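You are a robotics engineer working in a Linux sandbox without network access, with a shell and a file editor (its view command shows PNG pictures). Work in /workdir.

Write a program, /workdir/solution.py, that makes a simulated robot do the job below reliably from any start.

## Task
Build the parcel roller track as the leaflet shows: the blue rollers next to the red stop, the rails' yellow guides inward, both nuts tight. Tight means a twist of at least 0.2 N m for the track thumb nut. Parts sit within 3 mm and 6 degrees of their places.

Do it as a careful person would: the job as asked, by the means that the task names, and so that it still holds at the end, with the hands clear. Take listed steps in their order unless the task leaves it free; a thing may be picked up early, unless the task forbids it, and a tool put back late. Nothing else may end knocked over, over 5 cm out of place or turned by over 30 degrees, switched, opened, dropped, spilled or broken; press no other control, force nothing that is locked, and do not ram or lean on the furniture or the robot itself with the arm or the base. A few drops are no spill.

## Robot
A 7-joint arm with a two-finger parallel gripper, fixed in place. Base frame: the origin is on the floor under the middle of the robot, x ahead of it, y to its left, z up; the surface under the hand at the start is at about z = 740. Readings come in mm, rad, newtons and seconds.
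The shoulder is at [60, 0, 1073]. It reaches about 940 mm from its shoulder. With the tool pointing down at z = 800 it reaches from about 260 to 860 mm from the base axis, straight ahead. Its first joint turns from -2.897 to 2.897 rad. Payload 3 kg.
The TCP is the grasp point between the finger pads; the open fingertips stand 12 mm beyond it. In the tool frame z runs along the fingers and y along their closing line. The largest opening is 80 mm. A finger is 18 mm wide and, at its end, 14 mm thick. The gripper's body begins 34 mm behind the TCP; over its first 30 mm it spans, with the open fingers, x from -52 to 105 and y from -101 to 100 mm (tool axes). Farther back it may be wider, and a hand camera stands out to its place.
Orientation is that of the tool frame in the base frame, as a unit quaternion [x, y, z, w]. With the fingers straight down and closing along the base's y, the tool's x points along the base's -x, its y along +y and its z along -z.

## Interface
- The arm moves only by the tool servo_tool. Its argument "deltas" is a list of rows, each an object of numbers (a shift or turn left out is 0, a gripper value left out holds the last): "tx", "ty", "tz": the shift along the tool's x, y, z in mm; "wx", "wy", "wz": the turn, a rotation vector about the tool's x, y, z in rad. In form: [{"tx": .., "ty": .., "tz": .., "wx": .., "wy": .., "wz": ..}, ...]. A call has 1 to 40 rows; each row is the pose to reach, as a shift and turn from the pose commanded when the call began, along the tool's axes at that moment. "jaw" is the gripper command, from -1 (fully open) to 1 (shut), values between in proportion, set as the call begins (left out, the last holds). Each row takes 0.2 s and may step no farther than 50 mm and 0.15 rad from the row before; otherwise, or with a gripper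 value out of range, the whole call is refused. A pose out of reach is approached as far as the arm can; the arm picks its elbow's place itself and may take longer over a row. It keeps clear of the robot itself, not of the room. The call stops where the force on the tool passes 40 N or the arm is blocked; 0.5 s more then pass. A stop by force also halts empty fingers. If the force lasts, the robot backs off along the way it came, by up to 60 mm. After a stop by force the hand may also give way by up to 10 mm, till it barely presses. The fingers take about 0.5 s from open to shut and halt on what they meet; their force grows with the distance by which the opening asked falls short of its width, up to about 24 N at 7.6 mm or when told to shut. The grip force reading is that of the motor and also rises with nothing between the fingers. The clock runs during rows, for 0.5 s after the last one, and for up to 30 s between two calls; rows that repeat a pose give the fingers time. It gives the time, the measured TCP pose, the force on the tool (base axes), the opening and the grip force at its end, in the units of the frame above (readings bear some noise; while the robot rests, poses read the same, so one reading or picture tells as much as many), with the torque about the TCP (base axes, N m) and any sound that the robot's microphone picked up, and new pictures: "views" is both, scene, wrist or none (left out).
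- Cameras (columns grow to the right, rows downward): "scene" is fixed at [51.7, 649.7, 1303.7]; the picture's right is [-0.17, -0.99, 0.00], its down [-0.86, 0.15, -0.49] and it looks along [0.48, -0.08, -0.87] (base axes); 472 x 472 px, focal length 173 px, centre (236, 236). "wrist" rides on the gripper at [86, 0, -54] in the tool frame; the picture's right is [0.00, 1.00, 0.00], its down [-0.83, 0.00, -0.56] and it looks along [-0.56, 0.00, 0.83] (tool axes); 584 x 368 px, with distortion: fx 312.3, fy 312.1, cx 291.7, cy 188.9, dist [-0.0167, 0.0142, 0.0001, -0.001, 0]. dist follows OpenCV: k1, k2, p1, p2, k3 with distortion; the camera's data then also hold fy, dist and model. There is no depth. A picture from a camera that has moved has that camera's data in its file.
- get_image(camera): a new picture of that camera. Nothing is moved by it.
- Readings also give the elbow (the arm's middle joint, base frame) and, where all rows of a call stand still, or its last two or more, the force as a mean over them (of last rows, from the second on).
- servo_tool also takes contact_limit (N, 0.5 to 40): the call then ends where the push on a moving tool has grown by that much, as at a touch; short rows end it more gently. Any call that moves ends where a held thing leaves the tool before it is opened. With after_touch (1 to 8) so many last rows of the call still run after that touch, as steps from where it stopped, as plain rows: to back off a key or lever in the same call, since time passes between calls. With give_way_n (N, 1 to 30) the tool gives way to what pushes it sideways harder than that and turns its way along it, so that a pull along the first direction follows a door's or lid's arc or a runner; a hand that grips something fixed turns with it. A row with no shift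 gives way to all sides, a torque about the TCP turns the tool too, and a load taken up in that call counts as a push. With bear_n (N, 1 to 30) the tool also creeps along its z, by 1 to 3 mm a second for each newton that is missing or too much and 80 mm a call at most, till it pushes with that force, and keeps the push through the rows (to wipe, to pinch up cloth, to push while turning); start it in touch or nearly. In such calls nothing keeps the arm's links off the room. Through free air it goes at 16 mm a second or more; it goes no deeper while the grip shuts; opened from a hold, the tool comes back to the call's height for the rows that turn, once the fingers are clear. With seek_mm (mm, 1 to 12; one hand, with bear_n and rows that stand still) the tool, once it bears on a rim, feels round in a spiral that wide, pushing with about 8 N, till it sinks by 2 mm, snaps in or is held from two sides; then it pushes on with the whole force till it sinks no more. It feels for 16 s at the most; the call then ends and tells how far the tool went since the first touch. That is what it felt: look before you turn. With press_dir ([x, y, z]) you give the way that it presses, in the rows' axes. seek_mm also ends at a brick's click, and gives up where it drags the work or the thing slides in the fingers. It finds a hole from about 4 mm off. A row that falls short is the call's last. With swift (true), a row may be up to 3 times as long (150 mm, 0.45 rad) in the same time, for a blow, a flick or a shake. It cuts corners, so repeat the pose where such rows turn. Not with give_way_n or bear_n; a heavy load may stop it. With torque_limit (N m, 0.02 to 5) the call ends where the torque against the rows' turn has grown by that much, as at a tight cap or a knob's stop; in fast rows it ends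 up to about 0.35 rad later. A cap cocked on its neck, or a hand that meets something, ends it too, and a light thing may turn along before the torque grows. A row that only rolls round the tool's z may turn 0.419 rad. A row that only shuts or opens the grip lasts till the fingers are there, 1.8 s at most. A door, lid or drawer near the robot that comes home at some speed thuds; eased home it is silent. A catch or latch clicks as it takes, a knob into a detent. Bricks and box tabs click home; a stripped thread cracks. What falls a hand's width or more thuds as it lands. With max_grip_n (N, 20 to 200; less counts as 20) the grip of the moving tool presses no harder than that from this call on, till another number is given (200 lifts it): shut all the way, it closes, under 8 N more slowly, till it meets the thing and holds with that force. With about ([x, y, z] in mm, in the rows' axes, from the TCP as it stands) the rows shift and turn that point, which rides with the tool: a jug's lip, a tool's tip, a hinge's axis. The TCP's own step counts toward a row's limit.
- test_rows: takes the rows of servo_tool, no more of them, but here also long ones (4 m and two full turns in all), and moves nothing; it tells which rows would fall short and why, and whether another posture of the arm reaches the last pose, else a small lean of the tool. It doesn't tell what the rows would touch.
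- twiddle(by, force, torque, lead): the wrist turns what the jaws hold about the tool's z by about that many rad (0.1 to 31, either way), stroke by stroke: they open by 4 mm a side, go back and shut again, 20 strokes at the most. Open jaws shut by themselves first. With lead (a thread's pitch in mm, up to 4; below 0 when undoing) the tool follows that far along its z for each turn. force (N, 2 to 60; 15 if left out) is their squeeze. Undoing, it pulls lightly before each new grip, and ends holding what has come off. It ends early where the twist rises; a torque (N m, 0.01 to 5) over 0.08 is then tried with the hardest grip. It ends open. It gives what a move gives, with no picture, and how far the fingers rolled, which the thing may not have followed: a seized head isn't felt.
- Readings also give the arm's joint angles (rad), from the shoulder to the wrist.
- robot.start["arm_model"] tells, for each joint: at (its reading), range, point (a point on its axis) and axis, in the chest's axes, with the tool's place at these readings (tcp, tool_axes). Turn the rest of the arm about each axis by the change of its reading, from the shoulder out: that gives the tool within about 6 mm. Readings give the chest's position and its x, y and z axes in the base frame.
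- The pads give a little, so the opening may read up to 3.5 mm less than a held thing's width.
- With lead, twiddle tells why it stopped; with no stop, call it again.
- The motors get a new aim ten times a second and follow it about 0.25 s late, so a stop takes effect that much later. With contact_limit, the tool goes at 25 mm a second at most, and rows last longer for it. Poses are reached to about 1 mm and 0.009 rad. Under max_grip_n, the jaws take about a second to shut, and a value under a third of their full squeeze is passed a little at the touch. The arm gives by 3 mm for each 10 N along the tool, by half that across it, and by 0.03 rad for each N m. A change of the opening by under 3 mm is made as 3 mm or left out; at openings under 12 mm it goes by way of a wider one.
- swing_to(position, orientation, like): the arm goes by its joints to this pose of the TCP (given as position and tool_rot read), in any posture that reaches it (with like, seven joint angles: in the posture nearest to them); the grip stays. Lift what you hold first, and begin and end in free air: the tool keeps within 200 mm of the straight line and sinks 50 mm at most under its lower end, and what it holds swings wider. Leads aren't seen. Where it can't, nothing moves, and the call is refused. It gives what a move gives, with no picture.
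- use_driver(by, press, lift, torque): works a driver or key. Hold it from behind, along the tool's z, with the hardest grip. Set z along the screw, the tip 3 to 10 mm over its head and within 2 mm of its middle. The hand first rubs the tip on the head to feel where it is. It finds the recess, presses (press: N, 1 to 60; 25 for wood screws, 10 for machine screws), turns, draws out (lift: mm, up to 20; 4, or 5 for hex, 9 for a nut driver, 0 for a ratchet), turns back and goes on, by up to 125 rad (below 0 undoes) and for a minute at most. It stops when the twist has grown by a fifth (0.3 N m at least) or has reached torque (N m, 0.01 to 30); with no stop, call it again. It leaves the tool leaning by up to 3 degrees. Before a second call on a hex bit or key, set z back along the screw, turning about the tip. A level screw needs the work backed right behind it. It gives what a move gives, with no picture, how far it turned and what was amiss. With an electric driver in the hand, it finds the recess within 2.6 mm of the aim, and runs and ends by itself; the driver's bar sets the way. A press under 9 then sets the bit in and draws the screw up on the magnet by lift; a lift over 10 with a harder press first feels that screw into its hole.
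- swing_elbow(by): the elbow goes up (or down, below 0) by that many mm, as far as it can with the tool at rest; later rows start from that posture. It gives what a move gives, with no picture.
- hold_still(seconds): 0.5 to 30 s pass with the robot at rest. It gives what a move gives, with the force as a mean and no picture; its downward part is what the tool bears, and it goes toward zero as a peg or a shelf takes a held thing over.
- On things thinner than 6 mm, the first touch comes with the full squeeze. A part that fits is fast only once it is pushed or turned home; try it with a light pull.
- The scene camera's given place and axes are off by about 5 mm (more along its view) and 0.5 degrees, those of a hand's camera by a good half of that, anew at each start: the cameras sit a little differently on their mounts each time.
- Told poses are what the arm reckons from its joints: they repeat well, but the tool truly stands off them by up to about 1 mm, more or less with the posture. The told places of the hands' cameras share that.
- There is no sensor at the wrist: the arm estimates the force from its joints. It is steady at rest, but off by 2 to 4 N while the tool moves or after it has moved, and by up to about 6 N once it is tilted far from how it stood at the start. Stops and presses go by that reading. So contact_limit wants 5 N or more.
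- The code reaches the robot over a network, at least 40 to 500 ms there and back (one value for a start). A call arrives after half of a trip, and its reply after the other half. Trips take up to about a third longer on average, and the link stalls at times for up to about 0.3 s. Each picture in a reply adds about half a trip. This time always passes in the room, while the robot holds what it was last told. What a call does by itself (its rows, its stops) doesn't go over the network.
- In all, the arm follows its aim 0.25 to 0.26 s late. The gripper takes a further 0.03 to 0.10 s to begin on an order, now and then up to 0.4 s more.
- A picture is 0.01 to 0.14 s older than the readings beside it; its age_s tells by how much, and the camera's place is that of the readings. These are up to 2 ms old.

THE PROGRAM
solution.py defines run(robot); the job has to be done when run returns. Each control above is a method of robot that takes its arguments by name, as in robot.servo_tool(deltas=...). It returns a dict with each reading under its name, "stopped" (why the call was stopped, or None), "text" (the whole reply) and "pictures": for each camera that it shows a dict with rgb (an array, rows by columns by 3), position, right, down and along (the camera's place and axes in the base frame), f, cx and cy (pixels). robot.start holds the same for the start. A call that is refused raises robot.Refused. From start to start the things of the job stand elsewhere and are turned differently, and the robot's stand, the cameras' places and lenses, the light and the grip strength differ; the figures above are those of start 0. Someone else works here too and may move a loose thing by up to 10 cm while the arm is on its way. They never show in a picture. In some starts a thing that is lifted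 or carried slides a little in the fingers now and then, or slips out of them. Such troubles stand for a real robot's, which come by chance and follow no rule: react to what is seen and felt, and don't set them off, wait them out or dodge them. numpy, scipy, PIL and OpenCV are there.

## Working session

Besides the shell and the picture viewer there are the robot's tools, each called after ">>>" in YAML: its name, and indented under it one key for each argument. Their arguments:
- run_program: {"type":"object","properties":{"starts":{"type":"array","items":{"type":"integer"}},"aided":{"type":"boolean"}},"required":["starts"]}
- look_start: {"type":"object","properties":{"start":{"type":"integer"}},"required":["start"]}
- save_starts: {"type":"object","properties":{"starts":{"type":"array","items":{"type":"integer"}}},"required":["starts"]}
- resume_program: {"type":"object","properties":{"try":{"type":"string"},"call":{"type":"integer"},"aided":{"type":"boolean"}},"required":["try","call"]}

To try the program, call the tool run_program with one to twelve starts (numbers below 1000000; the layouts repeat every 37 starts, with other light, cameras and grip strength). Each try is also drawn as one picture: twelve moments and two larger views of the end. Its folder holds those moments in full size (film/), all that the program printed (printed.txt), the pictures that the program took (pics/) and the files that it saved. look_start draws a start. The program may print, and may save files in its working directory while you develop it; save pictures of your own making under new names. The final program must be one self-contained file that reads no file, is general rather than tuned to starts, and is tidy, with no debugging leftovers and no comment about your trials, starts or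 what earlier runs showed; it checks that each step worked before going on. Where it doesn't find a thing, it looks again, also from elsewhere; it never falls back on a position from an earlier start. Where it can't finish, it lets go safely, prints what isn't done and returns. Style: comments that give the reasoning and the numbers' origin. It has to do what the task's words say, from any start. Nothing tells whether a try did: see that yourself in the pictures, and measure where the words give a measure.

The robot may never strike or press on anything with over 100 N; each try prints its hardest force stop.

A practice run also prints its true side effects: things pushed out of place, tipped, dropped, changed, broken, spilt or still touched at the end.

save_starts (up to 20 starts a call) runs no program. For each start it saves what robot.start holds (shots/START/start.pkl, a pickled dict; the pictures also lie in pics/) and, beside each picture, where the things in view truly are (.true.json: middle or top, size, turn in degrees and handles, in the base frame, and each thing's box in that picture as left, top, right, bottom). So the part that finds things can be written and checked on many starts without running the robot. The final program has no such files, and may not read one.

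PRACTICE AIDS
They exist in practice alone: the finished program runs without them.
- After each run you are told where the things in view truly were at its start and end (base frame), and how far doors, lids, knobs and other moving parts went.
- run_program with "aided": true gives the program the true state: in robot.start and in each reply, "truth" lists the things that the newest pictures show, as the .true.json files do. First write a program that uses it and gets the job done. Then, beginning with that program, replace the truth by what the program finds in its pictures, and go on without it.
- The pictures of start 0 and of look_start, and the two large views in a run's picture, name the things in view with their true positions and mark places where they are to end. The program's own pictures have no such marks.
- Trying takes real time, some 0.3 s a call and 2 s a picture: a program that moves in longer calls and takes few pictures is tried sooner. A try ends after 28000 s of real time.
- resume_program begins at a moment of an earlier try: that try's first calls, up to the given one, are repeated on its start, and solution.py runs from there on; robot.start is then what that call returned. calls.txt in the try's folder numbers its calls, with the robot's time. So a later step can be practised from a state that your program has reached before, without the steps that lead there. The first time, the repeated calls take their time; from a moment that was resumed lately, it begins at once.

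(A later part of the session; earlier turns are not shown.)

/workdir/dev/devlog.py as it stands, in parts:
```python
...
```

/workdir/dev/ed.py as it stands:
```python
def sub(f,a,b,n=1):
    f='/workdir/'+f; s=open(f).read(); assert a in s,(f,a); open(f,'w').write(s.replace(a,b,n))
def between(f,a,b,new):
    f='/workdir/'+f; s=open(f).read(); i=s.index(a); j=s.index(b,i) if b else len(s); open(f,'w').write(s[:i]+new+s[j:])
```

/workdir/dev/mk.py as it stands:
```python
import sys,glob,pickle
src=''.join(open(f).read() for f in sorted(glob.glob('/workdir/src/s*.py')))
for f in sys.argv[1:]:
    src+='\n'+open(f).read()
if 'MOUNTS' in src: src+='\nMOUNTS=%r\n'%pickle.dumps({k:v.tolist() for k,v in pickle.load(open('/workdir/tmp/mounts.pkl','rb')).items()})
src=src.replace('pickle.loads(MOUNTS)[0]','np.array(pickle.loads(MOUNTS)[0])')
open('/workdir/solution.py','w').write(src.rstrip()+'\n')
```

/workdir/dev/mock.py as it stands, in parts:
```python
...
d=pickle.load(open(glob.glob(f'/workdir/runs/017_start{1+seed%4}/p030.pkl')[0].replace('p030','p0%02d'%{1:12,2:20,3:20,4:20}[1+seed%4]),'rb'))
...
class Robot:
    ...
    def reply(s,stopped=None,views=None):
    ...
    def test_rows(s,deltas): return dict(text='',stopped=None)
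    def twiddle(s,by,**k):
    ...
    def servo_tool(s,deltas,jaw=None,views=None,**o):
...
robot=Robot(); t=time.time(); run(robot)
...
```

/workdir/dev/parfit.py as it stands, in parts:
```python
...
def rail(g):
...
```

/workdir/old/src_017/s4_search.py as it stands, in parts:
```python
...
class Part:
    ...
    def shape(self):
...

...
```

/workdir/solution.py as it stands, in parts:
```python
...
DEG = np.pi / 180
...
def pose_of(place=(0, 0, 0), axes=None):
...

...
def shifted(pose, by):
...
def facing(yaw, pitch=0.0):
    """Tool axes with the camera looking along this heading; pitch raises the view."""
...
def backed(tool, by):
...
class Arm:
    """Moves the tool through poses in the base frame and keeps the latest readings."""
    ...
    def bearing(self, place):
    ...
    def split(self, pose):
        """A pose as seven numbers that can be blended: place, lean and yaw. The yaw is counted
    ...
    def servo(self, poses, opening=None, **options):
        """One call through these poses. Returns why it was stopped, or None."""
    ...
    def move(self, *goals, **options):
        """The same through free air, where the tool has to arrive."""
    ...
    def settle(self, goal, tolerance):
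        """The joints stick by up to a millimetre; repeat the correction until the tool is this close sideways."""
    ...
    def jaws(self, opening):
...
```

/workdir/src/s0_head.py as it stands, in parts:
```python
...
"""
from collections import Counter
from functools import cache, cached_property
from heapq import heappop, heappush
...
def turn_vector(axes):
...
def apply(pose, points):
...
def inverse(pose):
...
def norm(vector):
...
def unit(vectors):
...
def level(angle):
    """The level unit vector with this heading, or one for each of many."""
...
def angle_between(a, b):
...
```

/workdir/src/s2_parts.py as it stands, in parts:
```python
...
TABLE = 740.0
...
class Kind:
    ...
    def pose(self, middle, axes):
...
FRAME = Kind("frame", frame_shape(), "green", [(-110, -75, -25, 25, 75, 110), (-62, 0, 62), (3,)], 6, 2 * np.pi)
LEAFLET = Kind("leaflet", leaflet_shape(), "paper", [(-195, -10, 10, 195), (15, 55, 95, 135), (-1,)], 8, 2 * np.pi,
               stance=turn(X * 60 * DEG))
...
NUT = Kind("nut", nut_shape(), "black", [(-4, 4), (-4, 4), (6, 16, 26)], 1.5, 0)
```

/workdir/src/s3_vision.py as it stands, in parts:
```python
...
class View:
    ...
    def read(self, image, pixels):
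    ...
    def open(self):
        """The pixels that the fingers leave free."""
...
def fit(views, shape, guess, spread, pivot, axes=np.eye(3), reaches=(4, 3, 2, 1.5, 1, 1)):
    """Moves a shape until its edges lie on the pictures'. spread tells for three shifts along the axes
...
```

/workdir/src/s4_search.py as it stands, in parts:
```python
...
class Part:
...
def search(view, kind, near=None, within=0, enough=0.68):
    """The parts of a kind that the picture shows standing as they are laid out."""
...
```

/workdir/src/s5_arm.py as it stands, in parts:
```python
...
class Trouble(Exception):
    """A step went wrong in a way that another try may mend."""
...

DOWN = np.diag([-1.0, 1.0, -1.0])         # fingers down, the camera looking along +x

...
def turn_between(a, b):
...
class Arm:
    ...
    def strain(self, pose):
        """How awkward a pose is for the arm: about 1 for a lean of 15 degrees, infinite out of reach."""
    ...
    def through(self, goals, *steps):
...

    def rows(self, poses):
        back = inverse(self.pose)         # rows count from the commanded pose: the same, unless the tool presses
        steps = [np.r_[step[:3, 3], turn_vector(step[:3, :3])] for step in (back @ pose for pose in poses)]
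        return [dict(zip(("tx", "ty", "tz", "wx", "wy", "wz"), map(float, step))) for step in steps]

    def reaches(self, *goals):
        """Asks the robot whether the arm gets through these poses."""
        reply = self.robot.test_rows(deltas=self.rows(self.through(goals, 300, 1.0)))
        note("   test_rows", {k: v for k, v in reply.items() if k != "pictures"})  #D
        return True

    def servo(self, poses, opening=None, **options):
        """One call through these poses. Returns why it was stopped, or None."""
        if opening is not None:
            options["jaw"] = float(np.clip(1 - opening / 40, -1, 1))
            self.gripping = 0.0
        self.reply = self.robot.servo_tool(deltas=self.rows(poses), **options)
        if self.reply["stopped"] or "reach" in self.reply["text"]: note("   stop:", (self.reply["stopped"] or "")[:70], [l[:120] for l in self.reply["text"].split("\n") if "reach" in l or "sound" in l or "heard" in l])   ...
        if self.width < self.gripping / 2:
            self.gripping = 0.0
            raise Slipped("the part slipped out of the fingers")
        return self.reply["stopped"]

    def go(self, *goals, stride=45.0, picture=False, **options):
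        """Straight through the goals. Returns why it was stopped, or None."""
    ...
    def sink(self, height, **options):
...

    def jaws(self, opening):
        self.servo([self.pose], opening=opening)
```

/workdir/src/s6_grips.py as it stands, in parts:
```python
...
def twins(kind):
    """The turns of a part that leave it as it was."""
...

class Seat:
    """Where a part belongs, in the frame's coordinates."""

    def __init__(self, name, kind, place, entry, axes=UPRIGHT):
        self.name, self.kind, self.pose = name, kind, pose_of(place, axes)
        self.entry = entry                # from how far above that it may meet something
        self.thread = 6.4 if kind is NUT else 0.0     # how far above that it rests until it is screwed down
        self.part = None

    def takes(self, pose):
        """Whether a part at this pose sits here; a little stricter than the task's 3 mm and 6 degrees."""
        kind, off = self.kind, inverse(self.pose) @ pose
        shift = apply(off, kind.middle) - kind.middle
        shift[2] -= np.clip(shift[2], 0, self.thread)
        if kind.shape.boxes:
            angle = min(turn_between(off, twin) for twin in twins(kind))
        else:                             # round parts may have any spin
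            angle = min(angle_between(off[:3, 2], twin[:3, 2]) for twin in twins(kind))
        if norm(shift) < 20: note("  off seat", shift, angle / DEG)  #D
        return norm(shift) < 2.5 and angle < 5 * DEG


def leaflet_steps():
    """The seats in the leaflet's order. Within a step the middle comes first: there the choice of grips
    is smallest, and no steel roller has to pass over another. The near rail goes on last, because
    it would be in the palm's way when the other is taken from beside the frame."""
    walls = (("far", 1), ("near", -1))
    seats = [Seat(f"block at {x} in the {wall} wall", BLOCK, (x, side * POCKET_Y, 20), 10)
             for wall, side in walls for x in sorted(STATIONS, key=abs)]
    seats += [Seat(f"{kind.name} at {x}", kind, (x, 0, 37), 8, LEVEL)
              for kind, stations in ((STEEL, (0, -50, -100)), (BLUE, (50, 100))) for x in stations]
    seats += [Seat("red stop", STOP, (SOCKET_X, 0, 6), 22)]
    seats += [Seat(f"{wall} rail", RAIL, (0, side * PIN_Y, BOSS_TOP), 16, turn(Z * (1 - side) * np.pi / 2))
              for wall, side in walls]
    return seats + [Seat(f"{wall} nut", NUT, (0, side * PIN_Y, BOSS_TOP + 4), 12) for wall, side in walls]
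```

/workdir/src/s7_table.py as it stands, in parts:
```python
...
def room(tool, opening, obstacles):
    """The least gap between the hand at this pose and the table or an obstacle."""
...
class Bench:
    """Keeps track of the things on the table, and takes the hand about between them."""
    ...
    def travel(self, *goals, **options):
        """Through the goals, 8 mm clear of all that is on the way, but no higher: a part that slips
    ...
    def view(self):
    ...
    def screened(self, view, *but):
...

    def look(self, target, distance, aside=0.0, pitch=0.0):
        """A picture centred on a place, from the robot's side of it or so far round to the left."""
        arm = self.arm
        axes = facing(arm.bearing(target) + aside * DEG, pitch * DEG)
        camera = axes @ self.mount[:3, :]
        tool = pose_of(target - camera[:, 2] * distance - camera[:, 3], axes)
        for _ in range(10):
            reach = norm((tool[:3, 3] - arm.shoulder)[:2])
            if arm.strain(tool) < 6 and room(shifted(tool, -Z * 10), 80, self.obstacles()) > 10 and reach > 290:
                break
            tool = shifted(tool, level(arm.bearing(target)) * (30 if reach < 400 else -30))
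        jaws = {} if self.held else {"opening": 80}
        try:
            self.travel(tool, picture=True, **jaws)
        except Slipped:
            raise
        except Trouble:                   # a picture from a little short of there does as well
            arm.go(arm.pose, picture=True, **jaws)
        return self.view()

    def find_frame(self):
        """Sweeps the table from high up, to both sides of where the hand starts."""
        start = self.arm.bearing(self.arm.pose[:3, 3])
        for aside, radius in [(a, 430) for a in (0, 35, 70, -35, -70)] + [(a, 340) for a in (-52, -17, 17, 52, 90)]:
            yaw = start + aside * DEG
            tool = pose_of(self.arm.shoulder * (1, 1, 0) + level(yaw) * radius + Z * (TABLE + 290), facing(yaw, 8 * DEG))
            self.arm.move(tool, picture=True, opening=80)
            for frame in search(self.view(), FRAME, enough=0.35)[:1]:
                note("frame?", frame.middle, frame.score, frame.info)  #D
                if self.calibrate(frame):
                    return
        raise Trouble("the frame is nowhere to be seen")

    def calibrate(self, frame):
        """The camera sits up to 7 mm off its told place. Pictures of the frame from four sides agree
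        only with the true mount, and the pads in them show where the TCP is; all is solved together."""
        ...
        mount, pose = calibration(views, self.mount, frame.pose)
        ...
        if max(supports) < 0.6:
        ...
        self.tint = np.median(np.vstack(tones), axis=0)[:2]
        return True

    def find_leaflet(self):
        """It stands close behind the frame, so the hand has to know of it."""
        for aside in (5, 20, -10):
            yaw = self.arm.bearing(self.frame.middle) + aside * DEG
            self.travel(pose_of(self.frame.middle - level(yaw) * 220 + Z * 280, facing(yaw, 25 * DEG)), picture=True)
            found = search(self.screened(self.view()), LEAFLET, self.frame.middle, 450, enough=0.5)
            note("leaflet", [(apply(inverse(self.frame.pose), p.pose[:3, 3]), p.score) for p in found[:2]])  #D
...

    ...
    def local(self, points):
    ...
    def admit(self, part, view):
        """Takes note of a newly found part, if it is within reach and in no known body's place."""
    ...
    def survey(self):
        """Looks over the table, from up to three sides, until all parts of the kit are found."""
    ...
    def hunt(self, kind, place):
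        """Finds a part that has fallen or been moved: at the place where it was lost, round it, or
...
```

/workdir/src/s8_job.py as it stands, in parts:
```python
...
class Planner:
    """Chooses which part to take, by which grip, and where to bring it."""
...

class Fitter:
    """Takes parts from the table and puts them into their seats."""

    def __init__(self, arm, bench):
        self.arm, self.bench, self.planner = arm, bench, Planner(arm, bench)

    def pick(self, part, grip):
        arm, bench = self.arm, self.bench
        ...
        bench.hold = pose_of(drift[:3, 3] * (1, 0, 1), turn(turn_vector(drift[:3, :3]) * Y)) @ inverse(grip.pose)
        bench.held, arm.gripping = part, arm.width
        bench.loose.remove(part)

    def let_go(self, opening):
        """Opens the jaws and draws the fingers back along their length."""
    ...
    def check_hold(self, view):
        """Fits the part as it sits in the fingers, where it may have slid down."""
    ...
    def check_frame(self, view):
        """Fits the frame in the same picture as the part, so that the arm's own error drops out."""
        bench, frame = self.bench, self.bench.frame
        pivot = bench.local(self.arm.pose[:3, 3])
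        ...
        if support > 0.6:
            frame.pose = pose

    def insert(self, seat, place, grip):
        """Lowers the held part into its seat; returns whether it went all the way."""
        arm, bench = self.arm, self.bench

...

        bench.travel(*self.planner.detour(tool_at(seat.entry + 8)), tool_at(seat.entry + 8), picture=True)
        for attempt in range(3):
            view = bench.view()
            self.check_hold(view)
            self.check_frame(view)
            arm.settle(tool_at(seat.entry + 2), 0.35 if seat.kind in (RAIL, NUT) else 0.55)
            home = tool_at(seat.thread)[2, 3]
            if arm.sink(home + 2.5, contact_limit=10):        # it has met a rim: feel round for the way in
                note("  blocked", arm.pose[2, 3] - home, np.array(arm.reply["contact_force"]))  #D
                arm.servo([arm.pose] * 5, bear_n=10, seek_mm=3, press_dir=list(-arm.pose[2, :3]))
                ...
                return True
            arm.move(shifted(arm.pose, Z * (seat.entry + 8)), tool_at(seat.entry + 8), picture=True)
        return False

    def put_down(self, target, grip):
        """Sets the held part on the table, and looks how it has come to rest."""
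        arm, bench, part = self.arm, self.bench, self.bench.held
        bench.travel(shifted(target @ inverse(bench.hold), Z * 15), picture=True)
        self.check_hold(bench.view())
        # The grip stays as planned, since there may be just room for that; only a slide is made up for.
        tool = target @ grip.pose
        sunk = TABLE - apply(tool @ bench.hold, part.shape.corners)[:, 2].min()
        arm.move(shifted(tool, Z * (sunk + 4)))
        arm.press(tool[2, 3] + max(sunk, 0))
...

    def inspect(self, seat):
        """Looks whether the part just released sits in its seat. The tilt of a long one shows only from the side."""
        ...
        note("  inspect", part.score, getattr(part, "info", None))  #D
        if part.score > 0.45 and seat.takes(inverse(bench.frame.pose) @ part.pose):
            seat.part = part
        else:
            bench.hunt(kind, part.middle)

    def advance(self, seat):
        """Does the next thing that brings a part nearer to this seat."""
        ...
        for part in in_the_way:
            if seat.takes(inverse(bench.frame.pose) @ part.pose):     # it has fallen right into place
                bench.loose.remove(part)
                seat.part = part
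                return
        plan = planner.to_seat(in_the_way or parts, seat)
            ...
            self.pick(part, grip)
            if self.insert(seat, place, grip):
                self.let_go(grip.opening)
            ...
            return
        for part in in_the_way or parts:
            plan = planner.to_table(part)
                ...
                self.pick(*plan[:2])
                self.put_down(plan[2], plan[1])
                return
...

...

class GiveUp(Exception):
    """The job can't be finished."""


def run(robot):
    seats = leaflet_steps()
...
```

View /workdir/runs/019_start3/film.png

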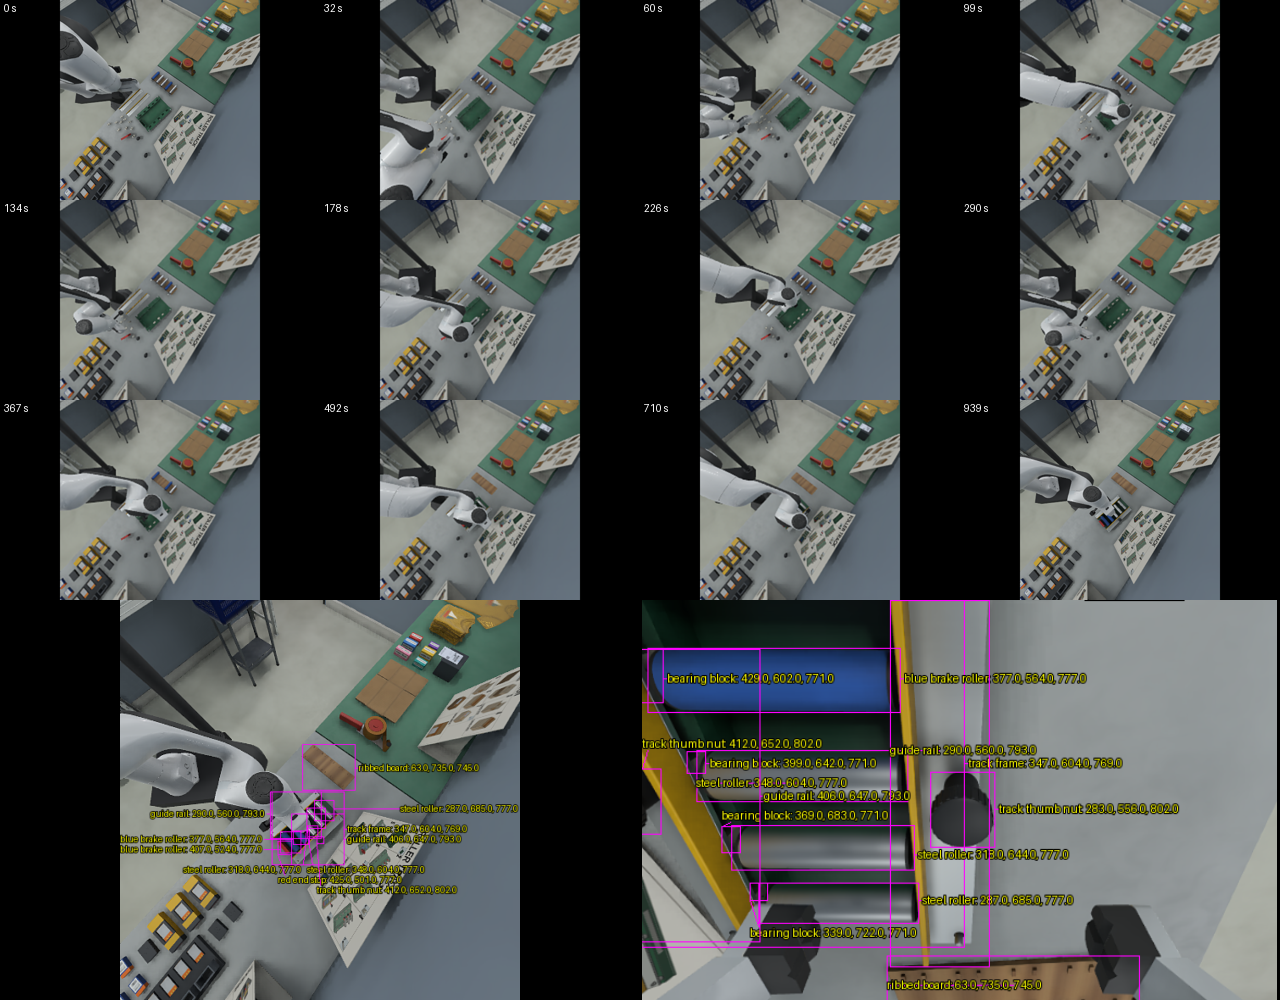

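```bash
cd /workdir; grep -n "plan cost" runs/019_start2/log.txt | sed -n 8,11p | cut -c1-200; tail -12 runs/019_start3/calls.txt | cut -c1-200; cp solution.py tmp/sol_019.py
cat > dev/exp_torque.py <<'EOF'
def note(*a): print(*a)
def run(robot):
    r0=robot.start
    print([t for t in r0.get("truth",[]) if "nut" in str(t)][:1])
    arm=Arm.__new__(Arm); arm.robot=robot; arm.reply=r0; arm.shoulder=np.array([60,0,1073.]); arm.gripping=0
    place=np.array([283.6,556.0,817.5])
    tool=pose_of(place,facing(arm.bearing(place)+60*DEG))
    arm.move(shifted(arm.pose,Z*60),backed(tool,80),backed(tool,30),opening=40)
    arm.settle(tool,0.5)
    def sweep(n,step):
        out=[]
        a0=arm.split(arm.pose)[6]; p=arm.pose
        for k in range(n):
            arm.reply=robot.servo_tool(deltas=[{"wz":step}]*3)
            out.append(f"{arm.split(arm.pose)[6]-a0:.3f}:{arm.reply['moment'][2]:.2f}")
        print(" ".join(out), arm.width)
    sweep(4,0.015)
    arm.jaws(0); arm.servo([arm.pose]*3)
    sweep(14,0.012)
    arm.jaws(40)
    sweep(2,0.015)
    sweep(3,-0.015)
    arm.jaws(0); arm.servo([arm.pose]*3)
    sweep(20,-0.02)
EOF
python dev/mk.py dev/exp_torque.py
```

```text
104:  plan cost 2.82 [128.48 -177.58 11.26] -> [50.00 -64.00 20.00] width 12 leans (0 0) yaws (82 79) room 8.93 4.00 40
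114:  plan cost 4.41 [200.24 -195.03 11.29] -> [-100.00 -64.00 20.00] width 12 leans (0 0) yaws (-88 66) room 2.00 6.00 42
125:  plan cost 2.58 [237.53 -199.75 11.32] -> [100.00 -64.00 20.00] width 20 leans (0 0) yaws (2 -7) room 12.00 4.00 43
138:  plan cost 0.95 [-306.57 -185.95 19.08] -> [0.00 0.00 37.00] width 26 leans (0 0) yaws (53 -14) room 7.00 12.00 46
298 773.9 s servo_tool
299 774.8 s servo_tool
300 775.7 s servo_tool
301 776.7 s servo_tool
302 837.9 s twiddle
303 839.0 s servo_tool
304 899.0 s twiddle
305 900.0 s servo_tool
306 933.7 s twiddle
307 934.7 s servo_tool
308 935.9 s servo_tool
309 938.8 s servo_tool
```

>>> resume_program:
  try: "019_start3"
  call: 309
  aided: true

```text
start 3: the program ran to its end; ended at 1008 s after 52 calls; force stops 0; side effects: track nut is still touched; picture: runs/020_start3/film.png
truly, at the start (base frame, mm): track frame middle [348.0, 604.0, 769.0], turned -53.0 degrees; bearing block middle [346.0, 315.0, 751.0], turned -62.0 degrees; bearing block middle [389.0, 266.0, 751.0], turned -62.0 degrees; bearing block middle [397.0, 203.0, 751.0], turned -56.0 degrees; bearing block middle [373.0, 343.0, 751.0], turned -68.0 degrees; bearing block middle [393.0, 307.0, 751.0], turned -41.0 degrees; bearing block middle [454.0, 288.0, 751.0], turned -42.0 degrees; bearing block middle [520.0, 414.0, 751.0], turned -56.0 degrees; bearing block middle [399.0, 383.0, 751.0], turned -80.0 degrees; bearing block middle [448.0, 352.0, 751.0], turned -32.0 degrees; bearing block middle [457.0, 400.0, 751.0], turned -37.0 degrees; steel roller middle [22.0, 697.0, 759.0], turned 42.0 degrees; steel roller middle [64.0, 735.0, 759.0], turned 42.0 degrees; steel roller middle [147.0, 810.0, 759.0],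 turned 42.0 degrees; blue brake roller middle [-19.0, 659.0, 759.0], turned 42.0 degrees; blue brake roller middle [105.0, 772.0, 759.0], turned 42.0 degrees
truly, at the end (base frame, mm): track frame middle [347.0, 604.0, 769.0], turned -53.0 degrees; bearing block middle [339.0, 722.0, 771.0], turned 126.0 degrees; steel roller middle [347.0, 604.0, 777.0], turned -53.0 degrees; steel roller middle [318.0, 644.0, 777.0], turned -54.0 degrees; steel roller middle [287.0, 685.0, 777.0], turned -53.0 degrees; blue brake roller middle [377.0, 564.0, 777.0], turned -53.0 degrees; blue brake roller middle [407.0, 524.0, 777.0], turned -53.0 degrees; guide rail middle [406.0, 647.0, 793.0], turned -53.0 degrees; guide rail middle [290.0, 560.0, 793.0], turned 127.0 degrees; red end stop middle [424.0, 500.0, 777.0], turned -53.0 degrees; track thumb nut middle [411.0, 652.0, 802.0], turned -84.0 degrees; track thumb nut middle [283.0, 556.0, 802.0], turned -57.0 degrees; ribbed board middle [63.0, 735.0, 745.0], turned -48.0 degrees; track leaflet middle [528.0, 792.0, 873.0], turned -45.0 degrees
[]
-0.016:0.19 -0.031:0.20 -0.047:0.22 -0.063:0.17 39.8
-0.003:0.34 -0.013:0.33 -0.025:0.36 -0.037:0.42 -0.046:0.41 -0.059:0.33 -0.073:0.48 -0.082:0.51 -0.098:0.45 -0.108:0.40 -0.120:0.43 -0.129:0.45 -0.143:0.52 -0.157:0.43 25.5
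-0.017:0.12 -0.026:0.02 39.6
0.009:0.04 0.026:0.09 0.042:0.07 39.6
0.006:-0.05 0.026:-0.16 0.048:-0.19 0.068:-0.20 0.091:-0.17 0.109:-0.14 0.132:-0.09 0.152:-0.15 0.170:-0.13 0.194:-0.08 0.213:-0.01 0.233:0.02 0.255:-0.02 0.272:0.01 0.295:0.14 0.314:0.05 0.336:0.05 0.351:0.07 0.379:0.11 0.396:0.16 25.5
```

```bash
cd /workdir; cat > dev/exp_torque.py <<'EOF'
def note(*a): print(*a)
def run(robot):
    r0=robot.start
    arm=Arm.__new__(Arm); arm.robot=robot; arm.reply=r0; arm.shoulder=np.array([60,0,1073.]); arm.gripping=0
    place=np.array([283.6,556.0,817.5])
    tool=pose_of(place,facing(arm.bearing(place)+60*DEG))
    arm.move(shifted(arm.pose,Z*60),backed(tool,80),backed(tool,30),opening=40)
    arm.settle(tool,0.5)
    def nut():
        r=robot.get_image(camera="wrist")
        t=[t for t in r.get("truth",[]) if "nut" in str(t)]
        return t
    print(nut())
    def sweep(n,step):
        out=[]
        a0=arm.split(arm.pose)[6]; p=arm.pose
        for k in range(n):
            arm.reply=robot.servo_tool(deltas=[{"wz":step}]*2)
            m=[arm.reply['moment'][2]]+[robot.hold_still(seconds=0.5)['moment'][2] for _ in range(3)]
            out.append(f"{arm.split(arm.pose)[6]-a0:.2f}:{np.mean(m):.2f}")
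            if "sound" in arm.reply["text"] or "crack" in arm.reply["text"]: print(arm.reply["text"])
        print(" ".join(out), arm.width)
    sweep(3,0.03)
    arm.jaws(0); arm.servo([arm.pose]*3)
    sweep(20,0.04)
    arm.jaws(40)
    sweep(2,0.03)
    print(nut())
    sweep(3,-0.03)
    arm.jaws(0); arm.servo([arm.pose]*3)
    sweep(30,-0.04)
    arm.jaws(40)
    print(nut())
EOF
python dev/mk.py dev/exp_torque.py
```

```text
(no output)
```

>>> resume_program:
  try: "019_start3"
  call: 309
  aided: true

```text
start 3: the program ran to its end; ended at 1236 s after 243 calls; force stops 0; side effects: none; picture: runs/021_start3/film.png
truly, at the start (base frame, mm): track frame middle [348.0, 604.0, 769.0], turned -53.0 degrees; bearing block middle [346.0, 315.0, 751.0], turned -62.0 degrees; bearing block middle [389.0, 266.0, 751.0], turned -62.0 degrees; bearing block middle [397.0, 203.0, 751.0], turned -56.0 degrees; bearing block middle [373.0, 343.0, 751.0], turned -68.0 degrees; bearing block middle [393.0, 307.0, 751.0], turned -41.0 degrees; bearing block middle [454.0, 288.0, 751.0], turned -42.0 degrees; bearing block middle [520.0, 414.0, 751.0], turned -56.0 degrees; bearing block middle [399.0, 383.0, 751.0], turned -80.0 degrees; bearing block middle [448.0, 352.0, 751.0], turned -32.0 degrees; bearing block middle [457.0, 400.0, 751.0], turned -37.0 degrees; steel roller middle [22.0, 697.0, 759.0], turned 42.0 degrees; steel roller middle [64.0, 735.0, 759.0], turned 42.0 degrees; steel roller middle [147.0, 810.0, 759.0], turned 42.0 degrees; blue brake roller middle [-19.0, 659.0, 759.0], turned 42.0 degrees; blue brake roller middle [105.0, 772.0, 759.0], turned 42.0 degrees
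truly, at the end (base frame, mm): track frame middle [347.0, 604.0, 769.0], turned -53.0 degrees; steel roller middle [348.0, 604.0, 777.0], turned -53.0 degrees; steel roller middle [318.0, 644.0, 777.0], turned -54.0 degrees; steel roller middle [287.0, 685.0, 777.0], turned -53.0 degrees; blue brake roller middle [377.0, 564.0, 777.0], turned -53.0 degrees; blue brake roller middle [407.0, 524.0, 777.0], turned -53.0 degrees; guide rail middle [406.0, 647.0, 793.0], turned -53.0 degrees; guide rail middle [290.0, 560.0, 793.0], turned 127.0 degrees; red end stop middle [425.0, 501.0, 777.0], turned -53.0 degrees; track thumb nut middle [412.0, 652.0, 802.0], turned -84.0 degrees; track thumb nut middle [283.0, 556.0, 802.0], turned -27.0 degrees; ribbed board middle [63.0, 735.0, 745.0], turned -48.0 degrees; track leaflet middle [528.0, 792.0, 873.0], turned -45.0 degrees
[{'name': 'track thumb nut', 'centre': [412.0, 652.0, 802.0], 'size': [27.0, 27.0, 32.0], 'yaw': -84.0, 'tilt': 0, 'foot_top_z': [786.0, 818.0]}, {'name': 'track thumb nut', 'centre': [283.0, 556.0, 802.0], 'size': [27.0, 27.0, 32.0], 'yaw': -73.0, 'tilt': 0, 'foot_top_z': [786.0, 818.0]}]
-0.03:0.11 -0.06:0.16 -0.09:0.10 39.8
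-0.03:0.31 -0.07:0.30 -0.12:0.32 -0.15:0.22 -0.19:0.18 -0.23:0.34 -0.27:0.46 -0.31:0.32 -0.35:0.33 -0.39:0.52 -0.43:0.26 -0.47:0.31 -0.51:0.14 -0.56:0.16 -0.59:0.20 -0.63:0.28 -0.67:0.27 -0.71:0.21 -0.75:0.25 -0.79:0.35 25.5
-0.03:0.05 -0.06:0.11 40.5
[{'name': 'track thumb nut', 'centre': [412.0, 652.0, 802.0], 'size': [27.0, 27.0, 32.0], 'yaw': -84.0, 'tilt': 0, 'foot_top_z': [786.0, 818.0]}, {'name': 'track thumb nut', 'centre': [283.0, 556.0, 802.0], 'size': [27.0, 27.0, 32.0], 'yaw': -86.0, 'tilt': 0, 'foot_top_z': [786.0, 818.0]}]
0.03:0.18 0.06:0.26 0.09:0.22 40.5
0.03:0.05 0.07:-0.01 0.11:0.01 0.15:-0.14 0.19:0.07 0.23:0.12 0.27:0.07 0.31:0.20 0.35:0.13 0.39:0.07 0.43:0.12 0.48:0.10 0.51:0.17 0.55:0.11 0.59:0.17 0.64:0.12 0.68:0.17 0.72:0.07 0.75:0.04 0.80:0.23 0.84:0.20 0.88:0.24 0.92:0.16 0.96:0.29 1.00:0.12 1.04:0.05 1.08:0.08 1.12:0.15 1.16:0.20 1.20:0.24 25.5
[{'name': 'track thumb nut', 'centre': [412.0, 652.0, 802.0], 'size': [27.0, 27.0, 32.0], 'yaw': -84.0, 'tilt': 0, 'foot_top_z': [786.0, 818.0]}, {'name': 'track thumb nut', 'centre': [283.0, 556.0, 802.0], 'size': [27.0, 27.0, 32.0], 'yaw': -27.0, 'tilt': 0, 'foot_top_z': [786.0, 818.0]}]
```

```bash
cd /workdir; cat > dev/exp_torque.py <<'EOF'
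def note(*a): print(*a)
def run(robot):
    r0=robot.start
    arm=Arm.__new__(Arm); arm.robot=robot; arm.reply=r0; arm.shoulder=np.array([60,0,1073.]); arm.gripping=0
    place=np.array([283.6,556.0,817.5])
    tool=pose_of(place,facing(arm.bearing(place)+60*DEG))
    arm.move(shifted(arm.pose,Z*60),backed(tool,80),backed(tool,30),opening=40)
    arm.settle(tool,0.5)
    def nut():
        r=robot.get_image(camera="wrist")
        return [(t['yaw'],t['centre']) for t in r.get("truth",[]) if "nut" in str(t) and t['centre'][0]<300]
    print(nut())
    for tq in (0.3,0.3,0.4,0.4,0.5,0.7,0.7):
        arm.settle(pose_of(place,arm.pose[:3,:3]),0.5)
        t0=arm.reply["time_s"]
        arm.reply=robot.twiddle(by=4,force=15,torque=tq,lead=1.0)
        print(tq,round(arm.reply["time_s"]-t0),arm.reply["text"].split("\n")[-4:],arm.reply["position"],nut())
EOF
python dev/mk.py dev/exp_torque.py
```

```text
(no output)
```

>>> resume_program:
  try: "019_start3"
  call: 309
  aided: true

```text
start 3: the program ran to its end; ended at 1124 s after 32 calls; force stops 0; side effects: none; picture: runs/022_start3/film.png
truly, at the start (base frame, mm): track frame middle [348.0, 604.0, 769.0], turned -53.0 degrees; bearing block middle [346.0, 315.0, 751.0], turned -62.0 degrees; bearing block middle [389.0, 266.0, 751.0], turned -62.0 degrees; bearing block middle [397.0, 203.0, 751.0], turned -56.0 degrees; bearing block middle [373.0, 343.0, 751.0], turned -68.0 degrees; bearing block middle [393.0, 307.0, 751.0], turned -41.0 degrees; bearing block middle [454.0, 288.0, 751.0], turned -42.0 degrees; bearing block middle [520.0, 414.0, 751.0], turned -56.0 degrees; bearing block middle [399.0, 383.0, 751.0], turned -80.0 degrees; bearing block middle [448.0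, 352.0, 751.0], turned -32.0 degrees; bearing block middle [457.0, 400.0, 751.0], turned -37.0 degrees; steel roller middle [22.0, 697.0, 759.0], turned 42.0 degrees; steel roller middle [64.0, 735.0, 759.0], turned 42.0 degrees; steel roller middle [147.0, 810.0, 759.0], turned 42.0 degrees; blue brake roller middle [-19.0, 659.0, 759.0], turned 42.0 degrees; blue brake roller middle [105.0, 772.0, 759.0], turned 42.0 degrees
truly, at the end (base frame, mm): track frame middle [346.0, 603.0, 769.0], turned -54.0 degrees; bearing block middle [368.0, 681.0, 771.0], turned -54.0 degrees; bearing block middle [397.0, 641.0, 771.0], turned -54.0 degrees; steel roller middle [346.0, 602.0, 777.0], turned -54.0 degrees; steel roller middle [316.0, 643.0, 777.0], turned -54.0 degrees; steel roller middle [286.0, 683.0, 777.0], turned -54.0 degrees; blue brake roller middle [375.0, 563.0, 777.0], turned -54.0 degrees; blue brake roller middle [405.0, 523.0, 777.0], turned -53.0 degrees; guide rail middle [404.0, 645.0, 793.0], turned -54.0 degrees; guide rail middle [288.0, 559.0, 793.0], turned 126.0 degrees; red end stop middle [423.0, 499.0, 777.0], turned -54.0 degrees; track thumb nut middle [410.0, 650.0, 802.0], turned -85.0 degrees; track thumb nut middle [281.0, 555.0, 802.0], turned -86.0 degrees; ribbed board middle [63.0, 735.0, 745.0], turned -48.0 degrees; track leaflet middle [528.0, 792.0, 873.0], turned -45.0 degrees
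[(-73.0, [283.0, 556.0, 802.0])]
0.3 12 ['chest axes: [[1.0, 0.0, 0.0], [0.0, 1.0, 0.0], [0.0, 0.0, 1.0]]', 'fingers rolled: 0.035', 'strokes: 2', 'stopped: the twist at the wrist rose to the torque asked for'] [283.4, 556.5, 817.4] [(-68.0, [283.0, 556.0, 802.0])]
0.3 12 ['chest axes: [[1.0, 0.0, 0.0], [0.0, 1.0, 0.0], [0.0, 0.0, 1.0]]', 'fingers rolled: 0.035', 'strokes: 2', 'stopped: the twist at the wrist rose to the torque asked for'] [284.0, 555.8, 817.4] [(-72.0, [283.0, 556.0, 802.0])]
0.4 34 ['chest position: [-0.0, 0.1, 1073.2]', 'chest axes: [[1.0, 0.0, 0.0], [0.0, 1.0, 0.0], [0.0, 0.0, 1.0]]', 'fingers rolled: 3.997', 'strokes: 4'] [283.4, 555.1, 818.0] [(-79.0, [283.0, 556.0, 802.0])]
0.4 42 ['chest axes: [[1.0, 0.0, 0.0], [0.0, 1.0, 0.0], [0.0, 0.0, 1.0]]', 'fingers rolled: 3.281', 'strokes: 6', 'stopped: the twist at the wrist rose to the torque asked for'] [282.5, 555.7, 818.1] [(-81.0, [282.0, 556.0, 802.0])]
0.5 20 ['chest position: [-0.0, 0.1, 1073.2]', 'chest axes: [[1.0, 0.0, 0.0], [0.0, 1.0, 0.0], [0.0, 0.0, 1.0]]', 'fingers rolled: 3.997', 'strokes: 3'] [282.1, 554.3, 818.9] [(-83.0, [282.0, 555.0, 802.0])]
0.7 20 ['chest position: [-0.0, 0.1, 1073.2]', 'chest axes: [[1.0, 0.0, 0.0], [0.0, 1.0, 0.0], [0.0, 0.0, 1.0]]', 'fingers rolled: 3.997', 'strokes: 3'] [283.2, 555.8, 818.8] [(-85.0, [281.0, 555.0, 802.0])]
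0.7 26 ['chest axes: [[1.0, 0.0, 0.0], [0.0, 1.0, 0.0], [0.0, 0.0, 1.0]]', 'fingers rolled: 1.571', 'strokes: 4', 'stopped: it turns too hard, or the strokes slip, at about 0.56 N m'] [281.6, 555.2, 818.7] [(-86.0, [281.0, 555.0, 802.0])]
```

```bash
cd /workdir; cat > /tmp/e1.py <<'EOF'
exec(open('dev/ed.py').read())
sub('src/s0_head.py','from collections import Counter\n','import re\nfrom collections import Counter\n')
between('src/s5_arm.py','    def rows(self, poses):','    def servo(self','''    def rows(self, poses):
        back = inverse(self.pose)         # rows count from the commanded pose: the same, unless the tool presses
        rows, swing = [], np.zeros(3)
        for step in (back @ pose for pose in poses):
            short = turn_vector(step[:3, :3])         # past half a turn, the long way round is meant
            swing = min((short, short - 2 * np.pi * unit(short)), key=lambda way: norm(way - swing))
            rows.append(dict(zip(("tx", "ty", "tz", "wx", "wy", "wz"), map(float, [*step[:3, 3], *swing]))))
        return rows

    def reaches(self, *goals):
        """Asks the robot whether the arm gets through these poses."""
        reply = self.robot.test_rows(deltas=self.rows(self.through(goals, 300, 0.6)))
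        note("   test_rows", reply["text"][:150])  #D
        return not re.search(r"short: row \\d", reply["text"])

''')
sub('src/s5_arm.py','''    def jaws(self, opening):
        self.servo([self.pose], opening=opening)
''','''    def jaws(self, opening):
        self.servo([self.pose], opening=opening)

    def screw(self, torque):
        """A minute of turning what is between the fingers clockwise, along a thread of 1 mm (M6).
        Returns how far the fingers rolled, and the twist at which that ended (0 if it didn't)."""
        self.reply = self.robot.twiddle(by=25, force=15, torque=torque, lead=1.0)
        stopped = self.reply["stopped"] or ""
        note("  twiddle", self.reply["fingers rolled"], self.reply["strokes"], stopped, np.array(self.reply["position"]), [l for l in self.reply["text"].split("\\n") if "sound" in l or "crack" in l])  #D
        slipping = re.search(r"at about ([\\d.]+) N m", stopped)
        twist = torque if "torque asked for" in stopped else float(slipping[1]) if slipping else 0.0
        return self.reply["fingers rolled"], twist
''')
# pictures
between('src/s7_table.py','    def look(self, target','    def find_frame(self):','''    def view_from(self, tool):
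        jaws = {} if self.held else {"opening": 80}
        try:
            self.travel(tool, picture=True, **jaws)
        except Slipped:
            raise
        except Trouble:                   # a picture from a little short of there does as well
            self.arm.go(self.arm.pose, picture=True, **jaws)
        return self.view()

    def look(self, target, distance, aside=0.0, pitch=0.0):
        """A picture centred on a place, from the robot's side of it or so far round to the left."""
        arm, obstacles = self.arm, self.obstacles()
        axes = facing(arm.bearing(target) + aside * DEG, pitch * DEG)
        camera = axes @ self.mount[:3, :]
        tool = pose_of(target - camera[:, 2] * distance - camera[:, 3], axes)
        for _ in range(10):
            reach = norm((tool[:3, 3] - arm.shoulder)[:2])
            if arm.strain(tool) < 6 and room(shifted(tool, -Z * 10), 80, obstacles) > 10 and reach > 290:
                break
            tool = shifted(tool, level(arm.bearing(target)) * (30 if reach < 400 else -30))
        return self.view_from(tool)

''')
sub('src/s7_table.py','''            self.arm.move(tool, picture=True, opening=80)
            for frame in search(self.view(), FRAME, enough=0.35)[:1]:''','''            for frame in search(self.view_from(tool), FRAME, enough=0.35)[:1]:''')
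sub('src/s7_table.py','raise Trouble("the frame is nowhere to be seen")','raise GiveUp("the frame is nowhere to be seen")')
sub('src/s7_table.py','''            self.travel(pose_of(self.frame.middle - level(yaw) * 220 + Z * 280, facing(yaw, 25 * DEG)), picture=True)
            found = search(self.screened(self.view()), LEAFLET''','''            view = self.view_from(pose_of(self.frame.middle - level(yaw) * 220 + Z * 280, facing(yaw, 25 * DEG)))
            found = search(self.screened(view), LEAFLET''')
sub('src/s7_table.py','''    def find_leaflet(self):''','''    def find_frame_again(self):
        """For a frame that has been pushed or moved; it is taken not to have been turned round."""
        frame = self.frame
        views = [self.look(frame.middle, 300, aside, -8) for aside in (-30, 40)]
        guesses = [frame.pose] + [each.pose for view in views for each in search(view, FRAME, frame.middle, 200, 0.3)[:1]]
        poses = []
        for guess in guesses:
            frame.pose = min((guess @ twin for twin in twins(FRAME)), key=lambda pose: turn_between(pose, guesses[0]))
            views = [self.screened(view, frame) for view in views]
            pose = fit(views, frame.shape, frame.pose, (5, 5, 0, 0, 0, 0.04), frame.kind.middle, reaches=(8, 6, 4, 3, 2, 1, 1))
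            poses.append((np.mean([view.support(frame.shape, pose)[0] for view in views]), pose))
        support, pose = max(poses, key=lambda each: each[0])
        note("  FRAME AGAIN", support, (inverse(guesses[0]) @ pose)[:3, 3], turn_between(guesses[0], pose) / DEG)  #D
        frame.pose = pose if support > 0.5 else guesses[0]

    def find_leaflet(self):''')
sub('src/s5_arm.py','''DOWN = np.diag''','''class GiveUp(Exception):
    """The job can't be finished."""


DOWN = np.diag''')
f='src/s8_job.py'
sub(f,'''        self.arm, self.bench, self.planner = arm, bench, Planner(arm, bench)
''','''        self.arm, self.bench, self.planner = arm, bench, Planner(arm, bench)
        self.grip = self.origin = None    # how the held part was taken, and where it was then
''')
sub(f,'''        bench.held, arm.gripping = part, arm.width
''','''        bench.held, arm.gripping = part, arm.width
        self.grip, self.origin = grip, part.pose
''')
sub(f,'''        """Fits the frame in the same picture as the part, so that the arm's own error drops out."""''','''        """Fits the frame in the same picture as the part, so that the arm's own error drops out.
        Returns whether it is there."""''')
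sub(f,'''            frame.pose = pose

    def insert(self, seat, place, grip):
        """Lowers the held part into its seat; returns whether it went all the way."""''','''            frame.pose = pose
        return support > 0.45

    def insert(self, seat, place):
        """Lowers the held part into its seat."""''')
sub(f,'''            self.check_hold(view)
            self.check_frame(view)
''','''            self.check_hold(view)
            if not self.check_frame(view) and attempt == 0:
                bench.find_frame_again()
                bench.travel(tool_at(seat.entry + 8), picture=True)
                continue
''')
sub(f,'for attempt in range(3):','for attempt in range(4):')
sub(f,'''                return True
            arm.move(shifted(arm.pose, Z * (seat.entry + 8)), tool_at(seat.entry + 8), picture=True)
        return False

    def put_down(self, target, grip):
        """Sets the held part on the table, and looks how it has come to rest."""
        arm, bench, part = self.arm, self.bench, self.bench.held
''','''                return
            arm.move(shifted(arm.pose, Z * (seat.entry + 8)), tool_at(seat.entry + 8), picture=True)
        raise Trouble("the part does not go into its seat")

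    def put_down(self, target):
        """Sets the held part down, and looks how it has come to rest."""
        arm, bench, part, grip = self.arm, self.bench, self.bench.held, self.grip
''')
sub(f,'''        sunk = TABLE - apply(tool @ bench.hold, part.shape.corners)[:, 2].min()
''','''        sunk = Part(part.kind, target).bottom - Part(part.kind, tool @ bench.hold).bottom
''')
between(f,'''            if self.insert(seat, place, grip):''','''        for part in in_the_way or parts:''','''            self.insert(seat, place)
            self.let_go(grip.opening)
            self.inspect(seat)
            return
''')
s=open(f).read()
i=s.index('                self.put_down(plan[2], plan[1])')
s=s[:i]+'''                self.put_down(plan[2])
                return
        raise GiveUp("no grip")

    def tighten(self, seat):
        """Runs a nut down its stud until the twist is reached, and looks that it has come down to the rail."""
        arm, bench = self.arm, self.bench

        def tool_at(yaw):                 # the pads on the upper 12 mm, which is the head
            return pose_of(apply(bench.frame.pose @ seat.pose, Z * (31 + seat.thread)), facing(yaw))

        bench.travel(backed(tool_at(arm.bearing(seat.part.middle)), 25), opening=38)
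        for _ in range(5):                # a call makes about 3 turns of the 6.4
            arm.settle(tool_at(arm.split(arm.pose)[6]), 0.5)
            rolled, twist = arm.screw(TWIST + 0.1)
            seat.thread = max(0, seat.thread - rolled / (2 * np.pi))
            if twist >= TWIST:
                break
        self.let_go(40)
        self.check_frame(bench.view())
        seat.thread, seat.part = 0, None
        self.inspect(seat)
        seat.tight = bool(seat.part) and twist >= TWIST

    def fill(self, seat):
        arm, bench = self.arm, self.bench
        for _ in range(16):
            try:
                if bench.held:            # something went wrong on the way: start afresh
                    self.put_down(self.origin)
                elif seat.part:
                    self.tighten(seat)
                else:
                    self.advance(seat)
            except Slipped as trouble:
                print(f"{seat.name}: {trouble}")
                part, bench.held = bench.held, None
                place = apply(arm.pose @ bench.hold, part.kind.middle)
                note("  DROP", part.kind.name, bench.local(place))  #D
                bench.hunt(part.kind, place)
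            except Trouble as trouble:
                print(f"{seat.name}: {trouble}")
                note("  TROUBLE", trouble)  #D
            if seat.done:
                return
        raise GiveUp(f"{seat.name}: too many tries")

    def withdraw(self):
        """Puts back what the hand still holds, and lifts it well clear of everything."""
        arm, bench = self.arm, self.bench
        try:
            if bench.held:
                self.put_down(self.origin)
        except Trouble as trouble:
            print(f"Putting the part back: {trouble}")
        if bench.held and arm.gripping:   # let it down where it is, till it touches
            arm.gripping = 0.0
            arm.sink(TABLE + 14, contact_limit=7)
            self.let_go(self.grip.opening)
        arm.go(shifted(arm.pose, Z * max(0, TABLE + 220 - arm.pose[2, 3])))


def run(robot):
    seats = leaflet_steps()
    arm = Arm(robot)
    bench = Bench(arm, seats)
    fitter = Fitter(arm, bench)
    try:
        bench.find_frame()
        bench.find_leaflet()
        bench.survey()
        for seat in seats:
            note(seat.name, arm.reply["time_s"], round(time.process_time()))  #D
            fitter.fill(seat)
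    except (GiveUp, robot.Refused) as reason:
        note("NOT DONE", reason)  #D
        print(f"Stopping: {reason}")
    fitter.withdraw()
    undone = [seat.name for seat in seats if not seat.done]
    print("Not done: " + "; ".join(undone) if undone else "The track is built and both nuts are tight.")
'''
s=s.replace('''class Fitter:''','''TWIST = 0.4                               # N m as the arm reads it, which may be up to 0.2 more than the nut gets


class Fitter:''')
open(f,'w').write(s)
sub('src/s6_grips.py','''        self.part = None

''','''        self.part = None
        self.tight = kind is not NUT

    @property
    def done(self):
        return bool(self.part) and self.tight

''')
EOF
python /tmp/e1.py; grep -n "twiddle\|test_rows" -A8 dev/mock.py | head -40
```

```text
91:    def test_rows(s,deltas): return dict(text='',stopped=None)
92:    def twiddle(s,by,**k):
93-        s.width=40; r=s.reply(); p=min(world,key=lambda b:norm(b.middle-s.pose[:3,3])); left=apply(inverse(FR.pose),p.pose[:3,3])[2]-46; dz=min(left,2.6)
94-        p.pose=shifted(p.pose,-Z*dz); s.pose=shifted(s.pose,-Z*dz); r=s.reply('the twist reached the torque asked: it is tight' if left<2.6 else None); r['fingers rolled']=dz*2*np.pi; return r
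95-    def servo_tool(s,deltas,jaw=None,views=None,**o):
96-        assert 1<=len(deltas)<=40; base=s.pose; last=np.eye(4); stopped=None; json.dumps([deltas,o,jaw])
97-        if jaw is not None:
98-            w=40*(1-jaw)
99-            if s.held and w>s.width: p,s.held=s.held,None; settle_part(p)
100-            if not s.held and w<s.width:
```

```bash
cd /workdir; cat > /tmp/e2.py <<'EOF'
exec(open('dev/ed.py').read())
between('src/s6_grips.py','    def takes(self, pose):','def leaflet_steps','''    def admit(self, part, frame):
        """Counts a part as seated if it sits here; a little stricter than the task's 3 mm and 6 degrees."""
        kind, off = self.kind, inverse(frame.pose @ self.pose) @ part.pose
        shift = apply(off, kind.middle) - kind.middle
        thread = np.clip(shift[2], 0, THREAD) if kind is NUT else 0.0
        if kind.shape.boxes:
            angle = min(turn_between(off, twin) for twin in twins(kind))
        else:                             # round parts may have any spin
            angle = min(angle_between(off[:3, 2], twin[:3, 2]) for twin in twins(kind))
        if norm(shift) < 20: note("  off seat", shift, angle / DEG)  #D
        if norm(shift - Z * thread) < 2.5 and angle < 5 * DEG:
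            self.part, self.thread = part, thread
        return self.part is part


''')
sub('src/s6_grips.py','''        self.thread = 6.4 if kind is NUT else 0.0     # how far above that it rests until it is screwed down''','''        self.thread = THREAD if kind is NUT else 0.0  # how far it still has to be screwed down''')
sub('src/s6_grips.py','''class Seat:''','''THREAD = 6.4                              # how high over the rail a nut rests on its stud before it is turned


class Seat:''')
f='src/s8_job.py'
sub(f,'''        if part.score > 0.45 and seat.takes(inverse(bench.frame.pose) @ part.pose):
            seat.part = part
        else:
            bench.hunt''','''        if part.score < 0.45 or not seat.admit(part, bench.frame):
            bench.hunt''')
sub(f,'''            if seat.takes(inverse(bench.frame.pose) @ part.pose):     # it has fallen right into place
                bench.loose.remove(part)
                seat.part = part
''','''            if seat.admit(part, bench.frame):         # it has fallen right into place
                bench.loose.remove(part)
''')
sub(f,'''        seat.thread, seat.part = 0, None
        self.inspect(seat)
        seat.tight = bool(seat.part) and twist >= TWIST
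''','''        seat.thread, seat.part = 0, None
        self.inspect(seat)
        seat.tight = twist >= TWIST and bool(seat.part) and seat.thread < 2.5
''')
sub('dev/mock.py',"'the twist reached the torque asked: it is tight' if left<2.6 else None); r['fingers rolled']=dz*2*np.pi;","'the twist at the wrist rose to the torque asked for' if left<2.6 else None); r['fingers rolled']=dz*2*np.pi; r['strokes']=1;")
EOF
python /tmp/e2.py; grep -n "takes" src/* dev/*.py; python dev/mk.py dev/devlog.py; (time python dev/mock.py 1 0.1) 2>&1 | tail -12; grep -h "  frame" runs/019_start*/log.txt | awk '{print $(NF-1)}' | sort -n | head -8 | tr '\n' ' '
```

```text
src/s0_head.py:12:matrix that takes a part's own coordinates to the robot's base frame.
src/s4_search.py:124:    along_x = np.array([np.roll(kind.axis, k) for k in range(3)])     # takes the part's axis to x
src/s5_arm.py:78:        """Poses from start to goal in steps that the servo takes (50 mm and 0.15 rad at most)."""
src/s5_arm.py:120:            # A call takes 40 rows, and a rotation vector under half a turn.
src/s5_arm.py:152:        something is in the way it stays above; returns where, and takes the load off again."""
src/s7_table.py:19:    """Keeps track of the things on the table, and takes the hand about between them."""
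Stopping: no block is to be found
Not done: block at 100 in the near wall; steel roller at 0; steel roller at -50; steel roller at -100; blue roller at 50; blue roller at 100; red stop; far rail; near rail; far nut; near nut
mock end 677 s 220 calls 103 real; seated 10 of 20

real	1m43.728s
user	1m51.752s
sys	0m1.012s
0.53 0.70 0.72 0.73 0.76 0.77 0.77 0.78 
```

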